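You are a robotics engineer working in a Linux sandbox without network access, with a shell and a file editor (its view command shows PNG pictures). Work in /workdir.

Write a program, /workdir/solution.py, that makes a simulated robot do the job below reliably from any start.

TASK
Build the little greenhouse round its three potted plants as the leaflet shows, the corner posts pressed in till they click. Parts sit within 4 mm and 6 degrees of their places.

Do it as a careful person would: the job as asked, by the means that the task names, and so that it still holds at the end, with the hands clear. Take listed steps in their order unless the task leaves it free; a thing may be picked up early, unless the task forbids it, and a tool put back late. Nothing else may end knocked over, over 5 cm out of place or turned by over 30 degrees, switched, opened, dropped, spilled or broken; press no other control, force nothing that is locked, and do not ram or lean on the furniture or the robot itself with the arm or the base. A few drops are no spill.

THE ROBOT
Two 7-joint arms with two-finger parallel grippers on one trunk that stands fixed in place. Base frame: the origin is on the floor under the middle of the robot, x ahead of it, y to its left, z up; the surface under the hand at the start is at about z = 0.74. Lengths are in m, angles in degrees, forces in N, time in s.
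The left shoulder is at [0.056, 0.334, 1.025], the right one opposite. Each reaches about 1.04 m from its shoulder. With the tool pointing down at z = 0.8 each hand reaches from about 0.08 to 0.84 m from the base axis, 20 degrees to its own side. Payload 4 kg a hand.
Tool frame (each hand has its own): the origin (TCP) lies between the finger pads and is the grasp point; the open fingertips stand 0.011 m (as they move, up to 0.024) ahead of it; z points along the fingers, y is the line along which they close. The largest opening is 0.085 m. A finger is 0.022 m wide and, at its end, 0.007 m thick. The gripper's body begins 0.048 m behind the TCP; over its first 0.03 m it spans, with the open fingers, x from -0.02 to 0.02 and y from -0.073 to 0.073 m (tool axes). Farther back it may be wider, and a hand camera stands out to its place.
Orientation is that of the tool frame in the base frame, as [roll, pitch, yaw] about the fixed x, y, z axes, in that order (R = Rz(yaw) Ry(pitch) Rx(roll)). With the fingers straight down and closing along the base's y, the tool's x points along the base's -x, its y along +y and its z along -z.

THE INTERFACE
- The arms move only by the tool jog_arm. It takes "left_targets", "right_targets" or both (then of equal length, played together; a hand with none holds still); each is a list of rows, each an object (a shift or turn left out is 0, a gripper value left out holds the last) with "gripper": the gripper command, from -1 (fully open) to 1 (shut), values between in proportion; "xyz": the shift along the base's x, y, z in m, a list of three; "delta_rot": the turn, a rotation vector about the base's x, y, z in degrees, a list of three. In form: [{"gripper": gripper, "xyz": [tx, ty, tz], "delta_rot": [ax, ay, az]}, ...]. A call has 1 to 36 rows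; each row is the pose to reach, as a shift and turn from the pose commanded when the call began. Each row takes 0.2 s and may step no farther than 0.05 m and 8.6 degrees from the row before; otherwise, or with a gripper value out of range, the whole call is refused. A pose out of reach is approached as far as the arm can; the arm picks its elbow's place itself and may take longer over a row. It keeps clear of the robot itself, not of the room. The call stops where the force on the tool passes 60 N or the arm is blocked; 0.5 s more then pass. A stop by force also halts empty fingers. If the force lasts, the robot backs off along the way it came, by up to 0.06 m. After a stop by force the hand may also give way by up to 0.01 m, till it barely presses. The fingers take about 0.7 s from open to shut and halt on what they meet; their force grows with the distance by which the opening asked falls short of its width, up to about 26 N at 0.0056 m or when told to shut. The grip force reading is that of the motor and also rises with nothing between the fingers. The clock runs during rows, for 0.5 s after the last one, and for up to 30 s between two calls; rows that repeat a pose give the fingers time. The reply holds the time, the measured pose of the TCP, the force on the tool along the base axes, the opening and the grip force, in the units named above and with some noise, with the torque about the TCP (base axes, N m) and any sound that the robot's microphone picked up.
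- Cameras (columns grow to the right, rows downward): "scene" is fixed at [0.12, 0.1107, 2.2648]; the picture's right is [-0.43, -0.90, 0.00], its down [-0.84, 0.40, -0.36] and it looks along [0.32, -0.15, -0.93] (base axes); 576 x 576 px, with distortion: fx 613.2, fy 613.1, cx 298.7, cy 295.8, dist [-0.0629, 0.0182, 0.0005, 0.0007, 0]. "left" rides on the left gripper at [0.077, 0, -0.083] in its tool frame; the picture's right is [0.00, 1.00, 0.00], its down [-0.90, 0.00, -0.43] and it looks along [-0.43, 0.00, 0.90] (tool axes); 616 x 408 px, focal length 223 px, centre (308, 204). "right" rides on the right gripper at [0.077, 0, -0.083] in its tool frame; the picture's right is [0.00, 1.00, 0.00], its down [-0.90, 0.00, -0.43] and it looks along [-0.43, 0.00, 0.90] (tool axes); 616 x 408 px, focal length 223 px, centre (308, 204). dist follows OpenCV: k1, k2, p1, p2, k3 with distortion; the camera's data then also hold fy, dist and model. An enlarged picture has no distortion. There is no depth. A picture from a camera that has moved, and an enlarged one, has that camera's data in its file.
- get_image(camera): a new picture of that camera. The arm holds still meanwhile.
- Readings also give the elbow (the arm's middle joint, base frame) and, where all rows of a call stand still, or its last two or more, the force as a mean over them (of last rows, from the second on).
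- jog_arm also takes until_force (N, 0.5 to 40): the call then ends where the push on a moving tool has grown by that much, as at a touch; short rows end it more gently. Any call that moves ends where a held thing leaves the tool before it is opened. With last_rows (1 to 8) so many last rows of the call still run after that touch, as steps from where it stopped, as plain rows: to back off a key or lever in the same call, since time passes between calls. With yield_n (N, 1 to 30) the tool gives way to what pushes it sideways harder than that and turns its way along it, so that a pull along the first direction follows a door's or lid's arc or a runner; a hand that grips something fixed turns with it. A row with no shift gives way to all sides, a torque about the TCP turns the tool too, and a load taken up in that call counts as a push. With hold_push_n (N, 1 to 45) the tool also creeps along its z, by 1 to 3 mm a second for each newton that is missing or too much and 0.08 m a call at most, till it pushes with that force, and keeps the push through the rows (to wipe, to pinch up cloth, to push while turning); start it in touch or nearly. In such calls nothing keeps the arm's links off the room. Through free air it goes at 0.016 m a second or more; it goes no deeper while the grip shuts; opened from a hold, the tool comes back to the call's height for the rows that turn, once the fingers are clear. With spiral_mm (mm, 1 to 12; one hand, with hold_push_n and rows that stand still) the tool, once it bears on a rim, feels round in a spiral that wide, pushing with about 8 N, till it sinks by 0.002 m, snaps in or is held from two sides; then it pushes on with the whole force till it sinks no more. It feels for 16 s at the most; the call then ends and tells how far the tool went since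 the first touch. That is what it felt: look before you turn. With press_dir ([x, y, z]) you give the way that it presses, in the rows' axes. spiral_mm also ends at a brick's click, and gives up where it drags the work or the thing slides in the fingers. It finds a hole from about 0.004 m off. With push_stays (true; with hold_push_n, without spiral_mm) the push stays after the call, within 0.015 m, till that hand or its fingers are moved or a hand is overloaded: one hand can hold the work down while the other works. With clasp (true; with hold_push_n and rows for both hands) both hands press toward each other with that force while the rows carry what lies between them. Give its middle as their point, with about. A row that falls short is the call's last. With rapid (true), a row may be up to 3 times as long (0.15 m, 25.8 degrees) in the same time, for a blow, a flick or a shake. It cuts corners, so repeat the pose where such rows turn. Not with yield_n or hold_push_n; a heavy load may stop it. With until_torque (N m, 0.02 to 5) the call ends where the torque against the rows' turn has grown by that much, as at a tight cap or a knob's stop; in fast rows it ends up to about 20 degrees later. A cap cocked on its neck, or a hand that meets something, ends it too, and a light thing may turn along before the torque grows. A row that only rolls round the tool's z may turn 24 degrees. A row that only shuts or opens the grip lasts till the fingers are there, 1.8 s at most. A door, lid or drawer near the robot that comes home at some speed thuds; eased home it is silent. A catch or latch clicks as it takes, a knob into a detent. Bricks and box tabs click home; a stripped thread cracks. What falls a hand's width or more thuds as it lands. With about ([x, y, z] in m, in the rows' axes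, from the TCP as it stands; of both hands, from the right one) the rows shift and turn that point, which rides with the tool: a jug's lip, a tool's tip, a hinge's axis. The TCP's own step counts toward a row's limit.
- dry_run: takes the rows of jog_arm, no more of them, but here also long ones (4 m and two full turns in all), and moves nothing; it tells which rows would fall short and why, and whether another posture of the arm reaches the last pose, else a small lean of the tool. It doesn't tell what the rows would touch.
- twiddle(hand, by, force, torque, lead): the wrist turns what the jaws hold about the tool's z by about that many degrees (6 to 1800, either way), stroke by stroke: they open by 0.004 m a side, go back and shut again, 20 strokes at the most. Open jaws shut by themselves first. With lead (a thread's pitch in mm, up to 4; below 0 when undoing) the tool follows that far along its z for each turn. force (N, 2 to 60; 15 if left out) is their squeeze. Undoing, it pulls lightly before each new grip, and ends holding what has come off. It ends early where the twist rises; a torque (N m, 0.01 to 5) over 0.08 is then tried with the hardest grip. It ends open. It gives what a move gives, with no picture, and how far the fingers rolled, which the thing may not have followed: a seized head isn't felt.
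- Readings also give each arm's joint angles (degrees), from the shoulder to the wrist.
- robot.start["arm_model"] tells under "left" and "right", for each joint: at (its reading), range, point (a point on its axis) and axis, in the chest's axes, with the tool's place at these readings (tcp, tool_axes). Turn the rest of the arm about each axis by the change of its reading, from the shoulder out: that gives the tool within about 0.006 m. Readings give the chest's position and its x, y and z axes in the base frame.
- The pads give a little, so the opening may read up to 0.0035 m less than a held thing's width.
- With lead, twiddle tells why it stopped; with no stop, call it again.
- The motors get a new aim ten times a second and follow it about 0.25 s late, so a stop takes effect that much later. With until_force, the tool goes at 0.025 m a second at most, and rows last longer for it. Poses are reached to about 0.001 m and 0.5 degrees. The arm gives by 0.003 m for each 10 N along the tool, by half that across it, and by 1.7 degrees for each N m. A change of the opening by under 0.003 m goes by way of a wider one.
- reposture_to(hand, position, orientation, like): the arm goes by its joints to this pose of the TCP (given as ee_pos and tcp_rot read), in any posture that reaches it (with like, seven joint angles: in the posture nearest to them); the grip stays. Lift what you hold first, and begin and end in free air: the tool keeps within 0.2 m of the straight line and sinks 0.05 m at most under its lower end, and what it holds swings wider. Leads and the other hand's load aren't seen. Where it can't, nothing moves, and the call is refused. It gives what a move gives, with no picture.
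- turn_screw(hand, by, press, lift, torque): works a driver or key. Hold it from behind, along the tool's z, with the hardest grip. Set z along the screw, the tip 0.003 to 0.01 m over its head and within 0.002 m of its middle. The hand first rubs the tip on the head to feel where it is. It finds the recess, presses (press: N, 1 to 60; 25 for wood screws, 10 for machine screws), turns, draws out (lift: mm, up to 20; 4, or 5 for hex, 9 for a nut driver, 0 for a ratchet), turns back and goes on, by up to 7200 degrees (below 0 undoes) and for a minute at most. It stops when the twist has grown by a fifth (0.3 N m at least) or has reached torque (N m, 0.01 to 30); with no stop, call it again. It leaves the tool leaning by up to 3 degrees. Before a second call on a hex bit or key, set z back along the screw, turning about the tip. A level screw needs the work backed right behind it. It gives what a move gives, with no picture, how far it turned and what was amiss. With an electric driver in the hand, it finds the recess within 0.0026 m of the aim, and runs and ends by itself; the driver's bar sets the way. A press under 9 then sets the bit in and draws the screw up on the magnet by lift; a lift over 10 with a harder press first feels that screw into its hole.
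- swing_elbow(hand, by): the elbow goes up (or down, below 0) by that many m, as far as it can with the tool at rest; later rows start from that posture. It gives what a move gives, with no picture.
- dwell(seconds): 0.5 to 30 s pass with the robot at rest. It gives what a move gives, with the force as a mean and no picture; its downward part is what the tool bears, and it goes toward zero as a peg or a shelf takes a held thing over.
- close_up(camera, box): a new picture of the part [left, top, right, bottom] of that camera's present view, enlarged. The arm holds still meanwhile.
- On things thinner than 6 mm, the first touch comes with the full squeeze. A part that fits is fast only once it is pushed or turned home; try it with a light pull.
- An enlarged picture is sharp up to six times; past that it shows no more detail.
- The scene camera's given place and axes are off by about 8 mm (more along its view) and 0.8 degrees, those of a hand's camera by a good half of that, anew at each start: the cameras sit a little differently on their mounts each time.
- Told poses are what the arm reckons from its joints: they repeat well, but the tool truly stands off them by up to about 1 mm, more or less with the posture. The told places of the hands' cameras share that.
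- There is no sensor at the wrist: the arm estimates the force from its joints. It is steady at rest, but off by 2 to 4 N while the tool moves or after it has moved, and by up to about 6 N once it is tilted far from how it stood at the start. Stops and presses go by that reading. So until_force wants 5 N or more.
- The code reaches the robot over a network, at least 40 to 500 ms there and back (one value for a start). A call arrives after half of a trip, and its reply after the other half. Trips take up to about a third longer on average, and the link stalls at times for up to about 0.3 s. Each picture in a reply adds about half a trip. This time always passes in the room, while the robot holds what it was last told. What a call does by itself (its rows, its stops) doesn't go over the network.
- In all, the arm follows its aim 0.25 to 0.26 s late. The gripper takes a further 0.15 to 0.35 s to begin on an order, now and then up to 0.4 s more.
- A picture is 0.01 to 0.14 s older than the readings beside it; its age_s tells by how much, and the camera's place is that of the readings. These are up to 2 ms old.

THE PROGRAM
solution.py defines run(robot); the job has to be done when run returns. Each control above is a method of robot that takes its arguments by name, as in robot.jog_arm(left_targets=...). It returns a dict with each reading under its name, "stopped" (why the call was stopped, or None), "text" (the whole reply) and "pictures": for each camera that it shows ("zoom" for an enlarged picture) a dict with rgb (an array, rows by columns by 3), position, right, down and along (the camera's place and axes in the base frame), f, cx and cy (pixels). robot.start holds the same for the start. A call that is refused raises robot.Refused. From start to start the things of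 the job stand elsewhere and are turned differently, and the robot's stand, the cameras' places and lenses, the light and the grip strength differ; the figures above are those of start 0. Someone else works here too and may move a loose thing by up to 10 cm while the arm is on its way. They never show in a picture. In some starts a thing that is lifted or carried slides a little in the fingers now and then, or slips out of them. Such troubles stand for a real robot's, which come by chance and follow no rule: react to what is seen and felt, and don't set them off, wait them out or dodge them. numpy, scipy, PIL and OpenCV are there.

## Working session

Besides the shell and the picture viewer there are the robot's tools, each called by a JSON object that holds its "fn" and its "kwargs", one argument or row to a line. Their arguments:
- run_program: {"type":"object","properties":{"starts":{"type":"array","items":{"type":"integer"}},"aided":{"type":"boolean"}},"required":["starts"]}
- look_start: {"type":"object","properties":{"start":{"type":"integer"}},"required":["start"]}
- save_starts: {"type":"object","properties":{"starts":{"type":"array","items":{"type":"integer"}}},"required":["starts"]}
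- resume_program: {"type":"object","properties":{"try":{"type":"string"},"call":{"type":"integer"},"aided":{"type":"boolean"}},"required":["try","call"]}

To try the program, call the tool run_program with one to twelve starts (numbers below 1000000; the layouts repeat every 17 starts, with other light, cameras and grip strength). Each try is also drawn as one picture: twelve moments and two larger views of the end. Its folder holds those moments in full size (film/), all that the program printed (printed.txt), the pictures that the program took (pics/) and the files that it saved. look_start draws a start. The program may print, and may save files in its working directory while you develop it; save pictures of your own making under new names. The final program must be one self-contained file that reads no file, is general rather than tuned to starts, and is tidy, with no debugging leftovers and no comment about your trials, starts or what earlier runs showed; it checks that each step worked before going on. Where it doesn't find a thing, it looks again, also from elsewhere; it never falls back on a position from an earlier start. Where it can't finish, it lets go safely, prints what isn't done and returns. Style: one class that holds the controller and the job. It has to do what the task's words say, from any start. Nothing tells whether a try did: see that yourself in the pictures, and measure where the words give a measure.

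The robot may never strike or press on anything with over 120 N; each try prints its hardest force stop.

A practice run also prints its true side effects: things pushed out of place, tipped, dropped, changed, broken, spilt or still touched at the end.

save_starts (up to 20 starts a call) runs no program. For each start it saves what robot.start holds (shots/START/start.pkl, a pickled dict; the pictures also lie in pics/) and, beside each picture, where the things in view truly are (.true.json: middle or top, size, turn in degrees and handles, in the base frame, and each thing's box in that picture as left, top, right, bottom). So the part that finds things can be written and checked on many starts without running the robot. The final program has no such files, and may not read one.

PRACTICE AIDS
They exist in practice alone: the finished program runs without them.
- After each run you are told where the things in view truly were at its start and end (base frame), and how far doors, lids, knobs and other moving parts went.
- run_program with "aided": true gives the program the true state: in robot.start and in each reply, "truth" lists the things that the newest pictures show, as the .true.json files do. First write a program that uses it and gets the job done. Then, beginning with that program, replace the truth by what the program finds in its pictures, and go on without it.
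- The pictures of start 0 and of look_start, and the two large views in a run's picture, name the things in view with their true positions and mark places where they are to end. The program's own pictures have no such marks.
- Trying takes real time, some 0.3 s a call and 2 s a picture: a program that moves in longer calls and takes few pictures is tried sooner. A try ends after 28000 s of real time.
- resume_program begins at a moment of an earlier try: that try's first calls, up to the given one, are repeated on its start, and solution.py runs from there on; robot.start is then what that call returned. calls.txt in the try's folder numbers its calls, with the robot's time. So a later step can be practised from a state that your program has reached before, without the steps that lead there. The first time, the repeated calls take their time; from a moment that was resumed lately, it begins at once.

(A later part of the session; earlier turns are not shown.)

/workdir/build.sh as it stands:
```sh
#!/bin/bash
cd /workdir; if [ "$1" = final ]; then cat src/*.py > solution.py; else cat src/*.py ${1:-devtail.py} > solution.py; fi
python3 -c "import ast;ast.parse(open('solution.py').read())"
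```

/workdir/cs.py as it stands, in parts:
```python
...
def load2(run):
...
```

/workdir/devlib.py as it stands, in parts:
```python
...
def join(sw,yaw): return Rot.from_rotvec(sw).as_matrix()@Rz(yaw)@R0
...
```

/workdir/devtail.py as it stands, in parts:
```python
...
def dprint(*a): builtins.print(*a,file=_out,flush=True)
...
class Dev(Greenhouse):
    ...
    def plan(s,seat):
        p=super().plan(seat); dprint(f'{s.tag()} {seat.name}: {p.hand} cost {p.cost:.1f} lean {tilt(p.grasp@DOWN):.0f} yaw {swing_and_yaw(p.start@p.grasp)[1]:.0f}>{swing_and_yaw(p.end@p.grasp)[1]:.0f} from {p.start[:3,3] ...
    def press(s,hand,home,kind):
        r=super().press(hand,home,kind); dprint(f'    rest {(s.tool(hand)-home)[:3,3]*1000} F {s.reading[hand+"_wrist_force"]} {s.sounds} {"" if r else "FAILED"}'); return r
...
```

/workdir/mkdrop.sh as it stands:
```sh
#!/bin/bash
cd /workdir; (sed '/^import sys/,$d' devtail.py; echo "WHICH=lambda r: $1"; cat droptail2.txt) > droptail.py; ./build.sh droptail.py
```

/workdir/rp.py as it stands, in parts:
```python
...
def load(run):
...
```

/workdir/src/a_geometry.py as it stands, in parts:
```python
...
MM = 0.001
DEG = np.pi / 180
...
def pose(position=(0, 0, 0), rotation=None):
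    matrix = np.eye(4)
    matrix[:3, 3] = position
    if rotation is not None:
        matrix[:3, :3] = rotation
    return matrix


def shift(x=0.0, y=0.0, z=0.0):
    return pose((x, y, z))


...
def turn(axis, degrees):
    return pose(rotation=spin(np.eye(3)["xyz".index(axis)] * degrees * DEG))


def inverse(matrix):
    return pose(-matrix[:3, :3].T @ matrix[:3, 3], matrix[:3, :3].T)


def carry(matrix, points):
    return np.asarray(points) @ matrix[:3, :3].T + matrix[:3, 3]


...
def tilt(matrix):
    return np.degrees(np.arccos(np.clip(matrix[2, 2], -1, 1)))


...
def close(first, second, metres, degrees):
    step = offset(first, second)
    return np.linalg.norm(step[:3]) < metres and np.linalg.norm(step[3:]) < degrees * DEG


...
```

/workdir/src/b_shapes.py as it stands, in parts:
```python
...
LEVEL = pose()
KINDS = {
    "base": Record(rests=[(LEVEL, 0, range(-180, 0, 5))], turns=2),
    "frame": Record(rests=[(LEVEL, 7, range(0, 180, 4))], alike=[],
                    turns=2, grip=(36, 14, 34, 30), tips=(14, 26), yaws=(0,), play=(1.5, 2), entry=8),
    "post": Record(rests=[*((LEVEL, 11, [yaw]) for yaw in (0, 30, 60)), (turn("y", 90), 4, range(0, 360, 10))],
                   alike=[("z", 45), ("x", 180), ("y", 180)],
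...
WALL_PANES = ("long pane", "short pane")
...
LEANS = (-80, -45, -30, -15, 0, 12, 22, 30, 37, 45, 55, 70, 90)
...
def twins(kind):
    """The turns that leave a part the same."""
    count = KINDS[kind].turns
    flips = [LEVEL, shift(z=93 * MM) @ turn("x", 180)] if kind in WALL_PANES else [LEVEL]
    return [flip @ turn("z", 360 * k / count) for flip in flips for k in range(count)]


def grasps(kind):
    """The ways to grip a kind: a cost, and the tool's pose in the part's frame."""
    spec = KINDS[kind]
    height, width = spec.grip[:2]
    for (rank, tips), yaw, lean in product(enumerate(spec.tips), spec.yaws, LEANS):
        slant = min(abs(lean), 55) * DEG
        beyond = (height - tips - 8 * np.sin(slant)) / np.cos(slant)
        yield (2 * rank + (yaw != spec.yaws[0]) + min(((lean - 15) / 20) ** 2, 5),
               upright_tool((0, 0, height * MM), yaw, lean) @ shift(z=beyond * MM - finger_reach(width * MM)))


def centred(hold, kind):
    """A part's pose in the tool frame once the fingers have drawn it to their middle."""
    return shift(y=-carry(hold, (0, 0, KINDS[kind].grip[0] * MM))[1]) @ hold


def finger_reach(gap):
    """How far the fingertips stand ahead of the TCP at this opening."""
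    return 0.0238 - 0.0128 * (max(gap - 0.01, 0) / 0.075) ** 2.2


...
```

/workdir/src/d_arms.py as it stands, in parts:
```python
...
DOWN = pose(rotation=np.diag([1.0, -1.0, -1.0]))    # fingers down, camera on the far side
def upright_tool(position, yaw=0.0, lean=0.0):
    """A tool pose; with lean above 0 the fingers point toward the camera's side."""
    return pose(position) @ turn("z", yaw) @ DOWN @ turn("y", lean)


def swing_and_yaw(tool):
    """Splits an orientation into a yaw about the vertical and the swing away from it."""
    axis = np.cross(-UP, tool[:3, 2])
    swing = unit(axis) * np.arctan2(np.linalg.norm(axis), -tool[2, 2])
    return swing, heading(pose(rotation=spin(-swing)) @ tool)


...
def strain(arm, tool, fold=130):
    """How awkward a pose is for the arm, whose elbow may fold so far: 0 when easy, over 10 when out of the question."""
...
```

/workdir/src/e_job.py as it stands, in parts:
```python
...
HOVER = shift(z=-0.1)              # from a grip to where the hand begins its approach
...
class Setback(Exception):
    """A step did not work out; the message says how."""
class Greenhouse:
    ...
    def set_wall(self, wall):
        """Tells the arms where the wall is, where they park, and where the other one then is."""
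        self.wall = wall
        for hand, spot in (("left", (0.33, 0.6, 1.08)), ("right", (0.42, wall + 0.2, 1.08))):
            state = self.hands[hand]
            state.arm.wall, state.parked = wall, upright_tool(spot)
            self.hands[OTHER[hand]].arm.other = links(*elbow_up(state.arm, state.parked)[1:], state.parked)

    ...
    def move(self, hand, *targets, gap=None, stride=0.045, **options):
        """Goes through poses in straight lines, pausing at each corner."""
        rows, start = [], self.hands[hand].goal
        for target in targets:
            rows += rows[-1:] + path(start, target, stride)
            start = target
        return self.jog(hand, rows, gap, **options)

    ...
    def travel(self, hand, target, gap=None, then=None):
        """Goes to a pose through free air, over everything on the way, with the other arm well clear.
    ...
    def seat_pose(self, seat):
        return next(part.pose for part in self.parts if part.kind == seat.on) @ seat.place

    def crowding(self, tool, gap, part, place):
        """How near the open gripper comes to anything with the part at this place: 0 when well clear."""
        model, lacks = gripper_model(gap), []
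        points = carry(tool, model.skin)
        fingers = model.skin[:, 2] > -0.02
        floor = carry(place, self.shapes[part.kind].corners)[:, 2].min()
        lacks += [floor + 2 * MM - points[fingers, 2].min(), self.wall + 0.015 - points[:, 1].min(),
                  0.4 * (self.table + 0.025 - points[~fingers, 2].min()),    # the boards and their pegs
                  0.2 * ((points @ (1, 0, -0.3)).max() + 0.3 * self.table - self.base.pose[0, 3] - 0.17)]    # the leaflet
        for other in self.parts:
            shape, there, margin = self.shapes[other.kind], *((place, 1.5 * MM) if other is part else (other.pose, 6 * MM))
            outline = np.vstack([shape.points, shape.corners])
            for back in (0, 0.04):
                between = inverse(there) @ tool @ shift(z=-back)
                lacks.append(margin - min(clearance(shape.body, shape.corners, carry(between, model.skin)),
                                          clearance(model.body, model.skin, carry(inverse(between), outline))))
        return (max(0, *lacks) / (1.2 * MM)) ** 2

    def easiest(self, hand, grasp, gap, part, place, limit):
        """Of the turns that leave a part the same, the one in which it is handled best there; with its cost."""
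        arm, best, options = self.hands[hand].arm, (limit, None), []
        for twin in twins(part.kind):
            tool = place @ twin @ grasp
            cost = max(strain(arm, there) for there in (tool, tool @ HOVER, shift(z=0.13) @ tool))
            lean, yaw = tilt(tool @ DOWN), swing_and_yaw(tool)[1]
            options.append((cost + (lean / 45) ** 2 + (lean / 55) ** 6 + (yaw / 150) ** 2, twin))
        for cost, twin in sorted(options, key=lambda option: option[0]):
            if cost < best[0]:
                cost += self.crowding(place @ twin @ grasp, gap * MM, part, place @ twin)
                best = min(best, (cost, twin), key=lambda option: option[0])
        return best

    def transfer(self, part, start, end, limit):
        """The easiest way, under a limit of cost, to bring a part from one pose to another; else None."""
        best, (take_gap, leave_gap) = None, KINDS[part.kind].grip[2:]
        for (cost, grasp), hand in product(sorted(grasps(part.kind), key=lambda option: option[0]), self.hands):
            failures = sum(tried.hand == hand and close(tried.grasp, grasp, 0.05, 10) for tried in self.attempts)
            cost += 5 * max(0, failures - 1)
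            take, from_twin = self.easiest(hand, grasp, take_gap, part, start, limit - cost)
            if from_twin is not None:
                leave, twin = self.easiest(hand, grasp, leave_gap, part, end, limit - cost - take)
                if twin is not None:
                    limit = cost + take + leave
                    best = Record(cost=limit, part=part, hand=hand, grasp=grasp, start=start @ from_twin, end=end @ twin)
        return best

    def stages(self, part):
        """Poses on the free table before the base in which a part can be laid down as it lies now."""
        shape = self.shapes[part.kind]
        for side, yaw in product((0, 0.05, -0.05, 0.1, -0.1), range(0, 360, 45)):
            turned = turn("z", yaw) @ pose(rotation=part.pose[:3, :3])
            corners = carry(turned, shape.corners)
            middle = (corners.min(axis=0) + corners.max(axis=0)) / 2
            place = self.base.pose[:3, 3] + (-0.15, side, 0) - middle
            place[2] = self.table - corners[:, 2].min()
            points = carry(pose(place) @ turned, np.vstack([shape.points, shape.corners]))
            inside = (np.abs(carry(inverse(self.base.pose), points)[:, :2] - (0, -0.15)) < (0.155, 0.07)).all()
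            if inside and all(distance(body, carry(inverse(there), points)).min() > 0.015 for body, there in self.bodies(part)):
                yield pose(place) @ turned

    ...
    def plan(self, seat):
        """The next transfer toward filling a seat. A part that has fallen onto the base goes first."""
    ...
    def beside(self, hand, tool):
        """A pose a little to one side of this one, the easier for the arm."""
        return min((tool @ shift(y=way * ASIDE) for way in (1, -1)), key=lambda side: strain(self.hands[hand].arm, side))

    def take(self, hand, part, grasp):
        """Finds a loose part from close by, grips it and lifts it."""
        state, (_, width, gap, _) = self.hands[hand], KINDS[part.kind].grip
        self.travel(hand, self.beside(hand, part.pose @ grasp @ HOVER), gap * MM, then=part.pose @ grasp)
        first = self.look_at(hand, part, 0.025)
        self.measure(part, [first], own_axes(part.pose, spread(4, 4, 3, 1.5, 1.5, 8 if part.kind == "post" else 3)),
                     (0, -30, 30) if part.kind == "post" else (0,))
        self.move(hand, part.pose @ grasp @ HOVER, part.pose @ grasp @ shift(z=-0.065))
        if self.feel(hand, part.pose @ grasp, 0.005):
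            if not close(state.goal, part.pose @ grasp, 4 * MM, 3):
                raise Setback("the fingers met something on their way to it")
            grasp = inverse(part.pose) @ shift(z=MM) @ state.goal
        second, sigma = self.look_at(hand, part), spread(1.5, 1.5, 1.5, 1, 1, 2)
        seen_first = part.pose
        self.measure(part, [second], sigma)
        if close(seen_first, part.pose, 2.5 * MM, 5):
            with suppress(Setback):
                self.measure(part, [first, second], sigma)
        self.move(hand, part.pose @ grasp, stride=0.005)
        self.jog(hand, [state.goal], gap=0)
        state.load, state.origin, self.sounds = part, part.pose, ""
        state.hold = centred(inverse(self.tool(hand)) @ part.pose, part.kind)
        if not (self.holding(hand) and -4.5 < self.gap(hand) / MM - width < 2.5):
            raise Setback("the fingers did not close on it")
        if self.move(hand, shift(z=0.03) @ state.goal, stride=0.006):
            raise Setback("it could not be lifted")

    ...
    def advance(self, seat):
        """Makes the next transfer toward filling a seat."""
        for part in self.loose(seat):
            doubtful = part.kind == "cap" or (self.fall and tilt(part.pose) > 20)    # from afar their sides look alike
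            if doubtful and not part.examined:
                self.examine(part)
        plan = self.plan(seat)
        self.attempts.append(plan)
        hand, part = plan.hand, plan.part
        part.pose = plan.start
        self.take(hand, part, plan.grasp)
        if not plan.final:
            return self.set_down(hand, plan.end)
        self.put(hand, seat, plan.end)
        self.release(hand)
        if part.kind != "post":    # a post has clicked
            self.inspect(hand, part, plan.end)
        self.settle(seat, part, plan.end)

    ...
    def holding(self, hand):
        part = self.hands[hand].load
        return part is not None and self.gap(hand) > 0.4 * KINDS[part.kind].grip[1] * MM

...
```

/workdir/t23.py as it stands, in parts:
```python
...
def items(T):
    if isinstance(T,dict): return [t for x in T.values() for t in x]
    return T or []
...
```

View /workdir/v/a.png

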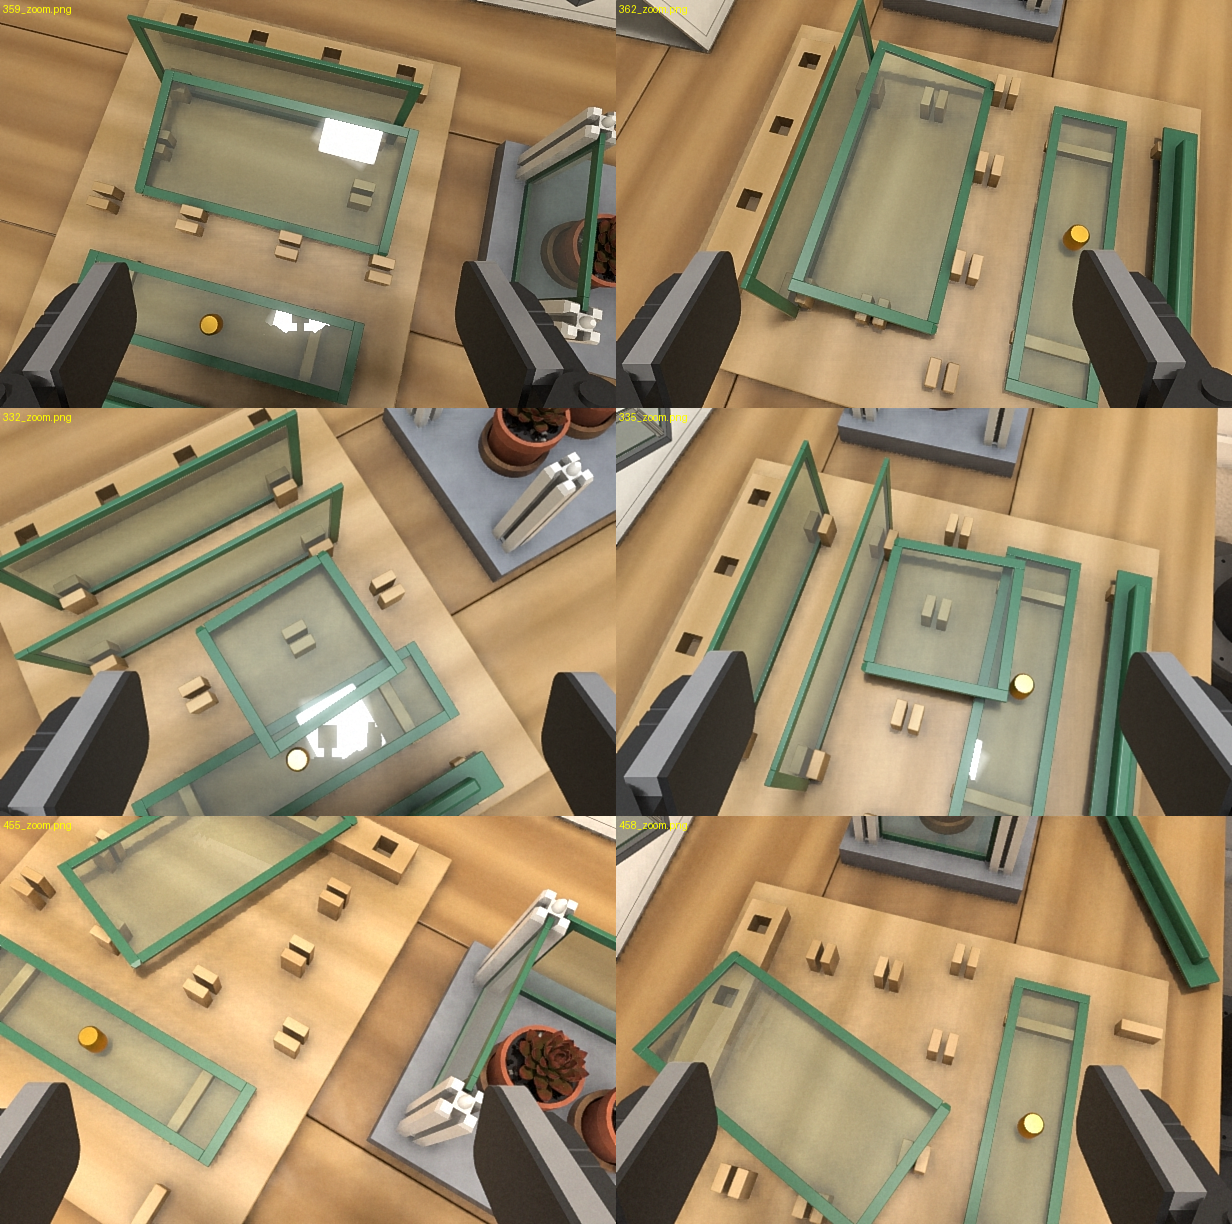

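```bash
cd /workdir && mkdir -p bak/src018 && cp src/*.py bak/src018/ && python3 - <<'E'
import re
p='src/b_shapes.py'; s=open(p).read()
old=s[s.index('def grasps(kind):'):s.index('def centred(')]
new='''def pinch(height, width, tips, yaw, lean):
    """The tool's pose on a part that it grips at this height, with the fingertips down to tips (mm)."""
    slant = min(abs(lean), 55) * DEG
    beyond = (height - tips - 8 * np.sin(slant)) / np.cos(slant)
    return upright_tool((0, 0, height * MM), yaw, lean) @ shift(z=beyond * MM - finger_reach(width * MM))


def ways(kind, toppled):
    """The ways to grip a kind, the best first.

    grasp is the tool's pose in the part's frame, and gap the opening with which it comes. A wall pane
    that has toppled is also scooped up: the fingers come askew, and it swings into line as they shut.
    """
    spec, options = KINDS[kind], []
    height, width, gap = spec.grip[:3]
    for (rank, tips), yaw, lean in product(enumerate(spec.tips), spec.yaws, LEANS):
        options.append(Record(cost=2 * rank + (yaw != spec.yaws[0]) + min(((lean - 15) / 20) ** 2, 5), gap=gap * MM,
                              grasp=pinch(height, width, tips, yaw, lean), swing=LEVEL))
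    if toppled and kind in WALL_PANES:
        for skew, along, lean in product((-45, -35, -22, 22, 35, 45), (0, -20, 20), (-15, 0, 15, 30)):
            options.append(Record(cost=6 + (skew / 25) ** 2 + (along / 15) ** 2 + (lean / 20) ** 2, gap=0.024,
                                  grasp=shift(x=along * MM) @ pinch(85, width, 78, 0, lean),
                                  swing=shift(z=85 * MM) @ turn("x", skew) @ shift(z=-85 * MM)))
    return sorted(options, key=lambda way: way.cost)


'''
s=s.replace(old,new); open(p,'w').write(s)
p='src/e_job.py'; s=open(p).read()
s=s.replace('''        floor = carry(place, self.shapes[part.kind].corners)[:, 2].min()
''','''        floor = carry(place, self.shapes[part.kind].corners)[:, 2].min()
        if part.kind in WALL_PANES and tilt(place) % 170 > 10:    # a finger may go under its edge
            floor = min(floor, self.table + 0.007)
''')
s=s.replace("cost += self.crowding(place @ twin @ grasp, gap * MM, part, place @ twin)","cost += self.crowding(place @ twin @ grasp, gap, part, place @ twin)")
old=s[s.index("        best, (take_gap, leave_gap) = None"):s.index("    def stages(")]
new='''        best, leave_gap = None, KINDS[part.kind].grip[3] * MM
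        for way, hand in product(ways(part.kind, tilt(start) > 10), self.hands):
            failures = sum(tried.hand == hand and close(tried.way.grasp, way.grasp, 0.015, 10) for tried in self.attempts)
            cost = way.cost + 5 * max(0, failures - 1)
            take, from_twin = self.easiest(hand, way.swing @ way.grasp, way.gap, part, start, limit - cost)
            if from_twin is not None:
                leave, twin = self.easiest(hand, way.grasp, leave_gap, part, end, limit - cost - take)
                if twin is not None:
                    limit = cost + take + leave
                    best = Record(cost=limit, part=part, hand=hand, way=way, start=start @ from_twin, end=end @ twin)
        return best

'''
s=s.replace(old,new)
open(p,'w').write(s)
E
cat > t51.py <<'E'
from cs import *
import sys
def one(i):
    run,c0,kind,parts,T=pickle.load(open('v/panes.pkl','rb'))[i]
    g,V,C,log=load2(run); g.parts=[Record(kind=k,pose=p,placed=pl,plant=None) for k,p,pl in parts]; g.base=g.parts[0]; g.table=g.base.pose[2,3]-.022
    g.set_wall(g.base.pose[1,3]-.625)
    for p in g.parts:
        if p.placed and p.kind!='base':
            s=min([s for s in g.seats if s.kind==p.kind],key=lambda s:np.linalg.norm((g.seat_pose(s)-p.pose)[:3,3])); s.part=p
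    seat=[s for s in g.seats if s.kind==kind and not s.part][0]; o=[]
    for p in g.parts:
        if p.kind==kind and not p.placed and tilt(p.pose)>8:
            t=time.time(); r=g.transfer(p,p.pose,g.seat_pose(seat),80); e=carry(p.pose,np.array([(0,0,0),(0,0,.093)]))
            o.append(f"t{tilt(p.pose):.0f} z{(e[:,2]*1000).round()} "+(f"{r.hand} {r.cost:.0f} skew {tilt(r.way.swing):.0f} lean {tilt(r.way.grasp@DOWN):.0f} x {r.way.grasp[0,3]*1000:.0f} tool {tilt(r.start@r.way.swing@r.way.grasp@DOWN):.0f} crowd {g.crowding(r.start@r.way.swing@r.way.grasp,r.way.gap,p,r.start):.0f}" if r else 'NONE')+f" {time.time()-t:.0f}s")
    return f"{i} {run} {c0} {kind[:5]} "+' | '.join(o)
if __name__=='__main__':
    from multiprocessing import Pool
    for r in Pool(2).imap(one,[int(a) for a in sys.argv[1:]] or range(len(pickle.load(open('v/panes.pkl','rb'))))): print(r,flush=True)
E
cat cs.py | head -30; ./build.sh && python3 t51.py
```

```text
# replay of recorded measure cases
import os; os.environ['OMP_NUM_THREADS']=os.environ['OPENBLAS_NUM_THREADS']='1'
from rp import *
cv2.setNumThreads(1)
def load2(run):
    d=f'/workdir/runs/{run}'; start,log=pickle.load(open(d+'/log.pkl','rb'))[:2]
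    g=Greenhouse(Record(start=start)); files=sorted(glob.glob(d+'/pics/*_zoom.png'),key=lambda f:int(f.split('/')[-1].split('_')[0])); V={}
    for i,(n,k,r) in enumerate(log):
        if not isinstance(r,dict): continue
        if n=='close_up':
            f=files.pop(0); h=k['camera']; P=r['pictures']['zoom']; tool=g.tool(h)
            V[i+1]=Record(hand=h,tool=tool,gap=g.gap(h),focal=P['f'],centre=np.array([P['cx'],P['cy']]),call=i+1,file=f,lenience=0,truth=r.get('truth'))
        elif 'left_ee_pos' in r: g.reading=r
    return g,V,pickle.load(open(d+'/cases.pkl','rb')),log
def setup(g,V,c):
    for h,(m,gain) in c['mounts'].items(): g.hands[h].mount,g.hands[h].gain=m,gain
    g.parts=[Record(kind=k,pose=T,placed=p,plant=None) for k,T,p in c['others']]; g.base=g.parts[0]; g.table=g.base.pose[2,3]-.022
    part=Record(kind=c['kind'],pose=c['guess'],placed=False,plant=None); g.parts.append(part); views=[]
    for n in c['calls']:
        v=Record(**vars(V[n])); v.rgb=cv2.imread(v.file)[:,:,::-1].copy(); v.gripper=(bulk(gripper_solids(v.gap)[:7]),v.tool); views.append(g.develop(v))
    return part,views
def mid(g,kind): c=g.shapes[kind].corners; return (c.min(0)+c.max(0))/2
def truth(g,kind,T,view):
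    L=view.truth or []
    if isinstance(L,dict): L=[t for x in L.values() for t in x]
    m=carry(T,mid(g,kind))
    return min([t for t in L if KIND.get(t['name'])==kind],key=lambda t:np.linalg.norm(m-t['centre']),default=None)
def err(g,kind,T,view):
    t=truth(g,kind,T,view)
    return (carry(T,mid(g,kind))-t['centre'])*1000 if t else np.full(3,np.nan)
0 014_start68 164 short t92 z[776. 773.] right 23 skew 45 lean 15 x 15 tool 52 crowd 8 2s
1 014_start68 208 short t99 z[770. 756.] NONE 3s
2 014_start68 296 long  t76 z[763. 786.] left 46 skew 35 lean 30 x -30 tool 49 crowd 0 3s
3 014_start69 162 short t90 z[740. 740.] NONE 1s
4 014_start69 206 short t90 z[811. 811.] right 15 skew 35 lean 30 x -10 tool 57 crowd 0 2s | t105 z[818. 794.] right 11 skew 22 lean 30 x -10 tool 40 crowd 0 1s
5 014_start69 251 long  t162 z[836. 748.] left 15 skew 22 lean 30 x -10 tool 30 crowd 4 1s
6 014_start69 288 long  
7 014_start70 208 short t113 z[777. 740.] left 11 skew 35 lean 15 x -5 tool 35 crowd 0 1s
8 014_start70 252 long  t142 z[844. 770.] right 2 skew 0 lean 12 x 1 tool 40 crowd 0 1s
9 014_start70 299 long  t95 z[772. 763.] left 41 skew 45 lean 15 x 25 tool 42 crowd 25 2s | t142 z[843. 770.] right 2 skew 0 lean 12 x 1 tool 39 crowd 0 1s
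10 014_start71 164 short t110 z[774. 742.] left 11 skew 35 lean 15 x -25 tool 37 crowd 0 2s
11 014_start71 208 short t103 z[785. 764.] left 14 skew 45 lean 15 x 5 tool 34 crowd 1 2s | t89 z[790. 791.] left 10 skew 0 lean 45 x -7 tool 49 crowd 0 1s
12 014_start71 252 long  t130 z[820. 760.] left 18 skew 45 lean 0 x 20 tool 7 crowd 0 1s
13 014_start71 296 long  t130 z[820. 760.] left 19 skew 45 lean 0 x 20 tool 7 crowd 1 1s
14 014_start73 163 short t90 z[764. 763.] left 17 skew 45 lean 15 x -25 tool 46 crowd 4 2s
15 014_start73 207 short t88 z[761. 764.] left 13 skew 45 lean 15 x -25 tool 43 crowd 1 2s
16 014_start73 251 long  t95 z[772. 763.] NONE 2s
17 014_start73 297 long  t95 z[771. 763.] NONE 1s
18 014_start81 186 short t33 z[757. 835.] left 9 skew 22 lean 0 x -20 tool 13 crowd 0 1s
19 014_start81 230 short t90 z[774. 774.] right 14 skew 22 lean 30 x -30 tool 55 crowd 0 1s | t107 z[786. 760.] left 10 skew 45 lean 15 x -5 tool 28 crowd 0 1s
20 014_start81 274 long  t89 z[766. 768.] NONE 2s
21 014_start81 328 long  t90 z[767. 767.] NONE 2s
22 017_start208 289 long  t76 z[765. 787.] NONE 2s
23 017_start212 326 long  t92 z[754. 751.] left 19 skew 45 lean 0 x -20 tool 44 crowd 3 3s
24 017_start217 381 long  t88 z[768. 770.] left 11 skew 45 lean 0 x 0 tool 47 crowd 0 1s
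25 017_start218 264 short t90 z[773. 774.] left 61 skew 45 lean 30 x -30 tool 53 crowd 34 1s
26 017_start219 238 short t90 z[796. 796.] NONE 2s
27 017_start208 528 long  t111 z[794. 760.] NONE 1s
```

```bash
cd /workdir && cat > t52.py <<'E'
from cs import *
import sys
def world(i):
    run,c0,kind,parts,T=pickle.load(open('v/panes.pkl','rb'))[i]
    g,V,C,log=load2(run); g.parts=[Record(kind=k,pose=p,placed=pl,plant=None) for k,p,pl in parts]; g.base=g.parts[0]; g.table=g.base.pose[2,3]-.022
    g.set_wall(g.base.pose[1,3]-.625); return g,kind
for i in map(int,sys.argv[1:]):
    g,kind=world(i); p=[p for p in g.parts if p.kind==kind and not p.placed and tilt(p.pose)>8][0]; R=[]
    for way in ways(kind,True):
      if tilt(way.swing)>20:
        for tw in twins(kind):
            tool=p.pose@tw@way.swing@way.grasp; lean=tilt(tool@DOWN)
            if lean>65: continue
            st=min(max(strain(g.hands[h].arm,t) for t in (tool,tool@HOVER,shift(z=.13)@tool)) for h in g.hands)
            if st>25: continue
            allp=g.parts; cr={}
            for o in allp:
                g.parts=[o]; cr[o.kind]=max(cr.get(o.kind,0),round(g.crowding(tool,way.gap,p,p.pose@tw)))
            g.parts=[]; c0=round(g.crowding(tool,way.gap,p,p.pose@tw)); g.parts=allp
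            R.append((max(cr.values())+st,round(st),round(tilt(way.swing)),round(lean),tool[:3,3].round(3),tool[:3,2].round(2),c0,{k:v for k,v in cr.items() if v>c0}))
    print(i,kind)
    for r in sorted(R,key=lambda r:r[0])[:2]: print('   ',*r[1:])
E
python3 t52.py 1 2 9 16 20 22 25 26 27
```

```text
1 short pane
    0 45 36 [ 0.695 -0.035  0.786] [ 0.56  0.2  -0.8 ] 0 {'base': 118}
    0 45 41 [ 0.692 -0.031  0.787] [ 0.66 -0.03 -0.75] 0 {'base': 121}
2 long pane
    0 35 41 [0.622 0.159 0.796] [ 0.66  0.05 -0.75] 0 {}
    0 22 54 [0.619 0.178 0.794] [ 0.81  0.05 -0.59] 0 {}
9 long pane
    2 45 42 [0.636 0.304 0.785] [ 0.57 -0.35 -0.74] 0 {'long pane': 25}
    18 45 42 [0.633 0.284 0.785] [ 0.57 -0.35 -0.74] 0 {'long pane': 14}
16 long pane
    6 35 51 [0.629 0.373 0.783] [ 0.74  0.26 -0.63] 0 {'long pane': 125, 'short pane': 100}
    18 45 42 [0.632 0.373 0.785] [ 0.62  0.26 -0.74] 0 {'long pane': 125}
20 long pane
    0 35 57 [0.64  0.355 0.777] [ 0.81  0.24 -0.54] 9 {'long pane': 206}
    0 35 57 [0.639 0.335 0.777] [ 0.81  0.24 -0.54] 11 {'post': 68, 'long pane': 223, 'short pane': 125}
22 long pane
    0 45 59 [0.581 0.247 0.776] [ 0.85  0.01 -0.52] 9 {'roof pane': 66, 'cap': 28}
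    8 45 59 [0.581 0.247 0.776] [ 0.85  0.01 -0.52] 9 {'roof pane': 66, 'cap': 28}
25 short pane
    4 45 53 [0.521 0.363 0.785] [ 0.59  0.55 -0.6 ] 0 {'roof pane': 6, 'cap': 34}
    1 45 48 [0.52  0.368 0.786] [ 0.67  0.31 -0.67] 0 {'roof pane': 5, 'cap': 46}
26 short pane
    0 45 51 [0.714 0.358 0.829] [ 0.48 -0.61 -0.63] 0 {'long pane': 76}
    0 35 53 [0.716 0.36  0.828] [ 0.36 -0.71 -0.61] 0 {'long pane': 105}
27 long pane
```

```bash
cd /workdir && python3 - <<'E'
p='src/b_shapes.py'; s=open(p).read()
old=s[s.index("        for skew, along, lean in product("):s.index("    return sorted(options, key=lambda way")]
new='''        for skew, along, lean in product((-57, -45, -33, -20, 20, 33, 45, 57), (0, -20, 20), (-15, 0, 15, 30, 42)):
            span = 13 * MM * np.tan(skew * DEG)
            options.append(Record(cost=6 + (skew / 25) ** 2 + (along / 10) ** 2 + (lean / 20) ** 2, gap=abs(span) + 0.013,
                                  grasp=shift(x=along * MM) @ pinch(87, width, 80, 0, lean),
                                  swing=shift(z=93 * MM) @ turn("x", skew) @ shift(y=-span / 2, z=-93 * MM)))
'''
s=s.replace(old,new); open(p,'w').write(s)
p='src/e_job.py'; s=open(p).read()
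s=s.replace('''    def take(self, hand, part, grasp):
        """Finds a loose part from close by, grips it and lifts it."""
        state, (_, width, gap, _) = self.hands[hand], KINDS[part.kind].grip
        self.travel(hand, self.beside(hand, part.pose @ grasp @ HOVER), gap * MM, then=part.pose @ grasp)
''','''    def take(self, hand, part, way):
        """Finds a loose part from close by, grips it and lifts it."""
        state, width, grasp = self.hands[hand], KINDS[part.kind].grip[1], way.swing @ way.grasp
        self.travel(hand, self.beside(hand, part.pose @ grasp @ HOVER), way.gap, then=part.pose @ grasp)
''')
s=s.replace('''        state.hold = centred(inverse(self.tool(hand)) @ part.pose, part.kind)
        if not (self.holding(hand) and -4.5 < self.gap(hand) / MM - width < 2.5):
            raise Setback("the fingers did not close on it")
        if self.move(hand, shift(z=0.03) @ state.goal, stride=0.006):
''','''        state.hold, skew = centred(inverse(self.tool(hand)) @ part.pose @ way.swing, part.kind), tilt(way.swing) * DEG
        if not (self.holding(hand) and -4.5 < self.gap(hand) / MM - width < 2.5 + 18 * np.tan(skew)):
            raise Setback("the fingers did not close on it")
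        if self.move(hand, shift(z=0.03 + 0.07 * np.sin(skew)) @ state.goal, stride=0.006):
''')
s=s.replace("self.take(hand, part, plan.grasp)","self.take(hand, part, plan.way)")
open(p,'w').write(s)
p='devtail.py'; s=open(p).read()
s=s.replace("lean {tilt(p.grasp@DOWN):.0f} yaw {swing_and_yaw(p.start@p.grasp)[1]:.0f}>{swing_and_yaw(p.end@p.grasp)[1]:.0f}","lean {tilt(p.way.grasp@DOWN):.0f} yaw {swing_and_yaw(p.start@p.way.swing@p.way.grasp)[1]:.0f}>{swing_and_yaw(p.end@p.way.grasp)[1]:.0f}{f\" SKEW {tilt(p.way.swing):.0f}\" if tilt(p.way.swing)>1 else \"\"}")
s=s.replace("    def press(s,hand,home,kind):","""    def take(s,hand,part,way):
        try: super().take(hand,part,way)
        finally:
            if tilt(way.swing)>1: dprint('  SCOOP',[(r[hand+'_finger_gap'],r[hand+'_wrist_force'],r['stopped']) for n,k,r in s.robot.log[-5:] if n=='jog_arm' and isinstance(r,dict)])
    def press(s,hand,home,kind):""")
open(p,'w').write(s)
E
python3 --version; ./build.sh && python3 t51.py | cut -c1-170
```

```text
Python 3.13.15
0 014_start68 164 short t92 z[776. 773.] right 27 skew 45 lean 15 x 15 tool 52 crowd 9 2s
1 014_start68 208 short t99 z[770. 756.] NONE 3s
2 014_start68 296 long  t76 z[763. 786.] left 33 skew 20 lean 42 x -14 tool 65 crowd 4 3s
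3 014_start69 162 short t90 z[740. 740.] NONE 2s
4 014_start69 206 short t90 z[811. 811.] right 15 skew 33 lean 30 x -10 tool 57 crowd 0 1s | t105 z[818. 794.] right 11 skew 20 lean 30 x -10 tool 41 crowd 0 1s
5 014_start69 251 long  t162 z[836. 748.] left 26 skew 20 lean 30 x -10 tool 30 crowd 15 2s
6 014_start69 288 long  
7 014_start70 208 short t113 z[777. 740.] right 9 skew 33 lean 15 x -5 tool 37 crowd 0 1s
8 014_start70 252 long  t142 z[844. 770.] right 2 skew 0 lean 12 x 1 tool 40 crowd 0 1s
9 014_start70 299 long  t95 z[772. 763.] left 13 skew 57 lean 15 x 5 tool 31 crowd 0 2s | t142 z[843. 770.] right 2 skew 0 lean 12 x 1 tool 39 crowd 0 1s
10 014_start71 164 short t110 z[774. 742.] left 13 skew 33 lean 15 x -25 tool 39 crowd 0 2s
11 014_start71 208 short t103 z[785. 764.] left 15 skew 45 lean 15 x 5 tool 34 crowd 2 1s | t89 z[790. 791.] left 10 skew 0 lean 45 x -7 tool 49 crowd 0 1s
12 014_start71 252 long  t130 z[820. 760.] left 17 skew 57 lean 15 x 25 tool 22 crowd 0 2s
13 014_start71 296 long  t130 z[820. 760.] left 17 skew 57 lean 15 x 25 tool 21 crowd 0 2s
14 014_start73 163 short t90 z[764. 763.] left 18 skew 57 lean 15 x -25 tool 35 crowd 2 3s
15 014_start73 207 short t88 z[761. 764.] left 16 skew 45 lean 15 x -25 tool 43 crowd 1 2s
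16 014_start73 251 long  t95 z[772. 763.] NONE 2s
17 014_start73 297 long  t95 z[771. 763.] NONE 2s
18 014_start81 186 short t33 z[757. 835.] left 11 skew 20 lean 0 x -20 tool 15 crowd 0 2s
19 014_start81 230 short t90 z[774. 774.] right 14 skew 20 lean 30 x -10 tool 56 crowd 1 1s | t107 z[786. 760.] left 10 skew 45 lean 15 x -5 tool 28 crowd 0 2s
20 014_start81 274 long  t89 z[766. 768.] NONE 2s
21 014_start81 328 long  t90 z[767. 767.] NONE 2s
22 017_start208 289 long  t76 z[765. 787.] right 21 skew 57 lean 15 x -5 tool 48 crowd 3 2s
23 017_start212 326 long  t92 z[754. 751.] left 19 skew 57 lean 15 x -15 tool 38 crowd 1 3s
24 017_start217 381 long  t88 z[768. 770.] left 11 skew 45 lean 0 x 0 tool 47 crowd 0 2s
25 017_start218 264 short t90 z[773. 774.] left 26 skew 57 lean 15 x -15 tool 36 crowd 0 2s
26 017_start219 238 short t90 z[796. 796.] left 62 skew 57 lean 42 x -34 tool 37 crowd 32 3s
27 017_start208 528 long  t111 z[794. 760.] left 15 skew 57 lean 15 x -5 tool 19 crowd 0 1s
```

```bash
cd /workdir && ./mkdrop.sh "[int(r.integers(7,11))]" && tail -5 solution.py
```

```text
import sys
def run(robot):
    robot=Rec(robot); robot.cases=[]
    try: Dropper(robot).build()
    finally: robot.save(); pickle.dump(robot.cases,open('cases.pkl','wb'))
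```

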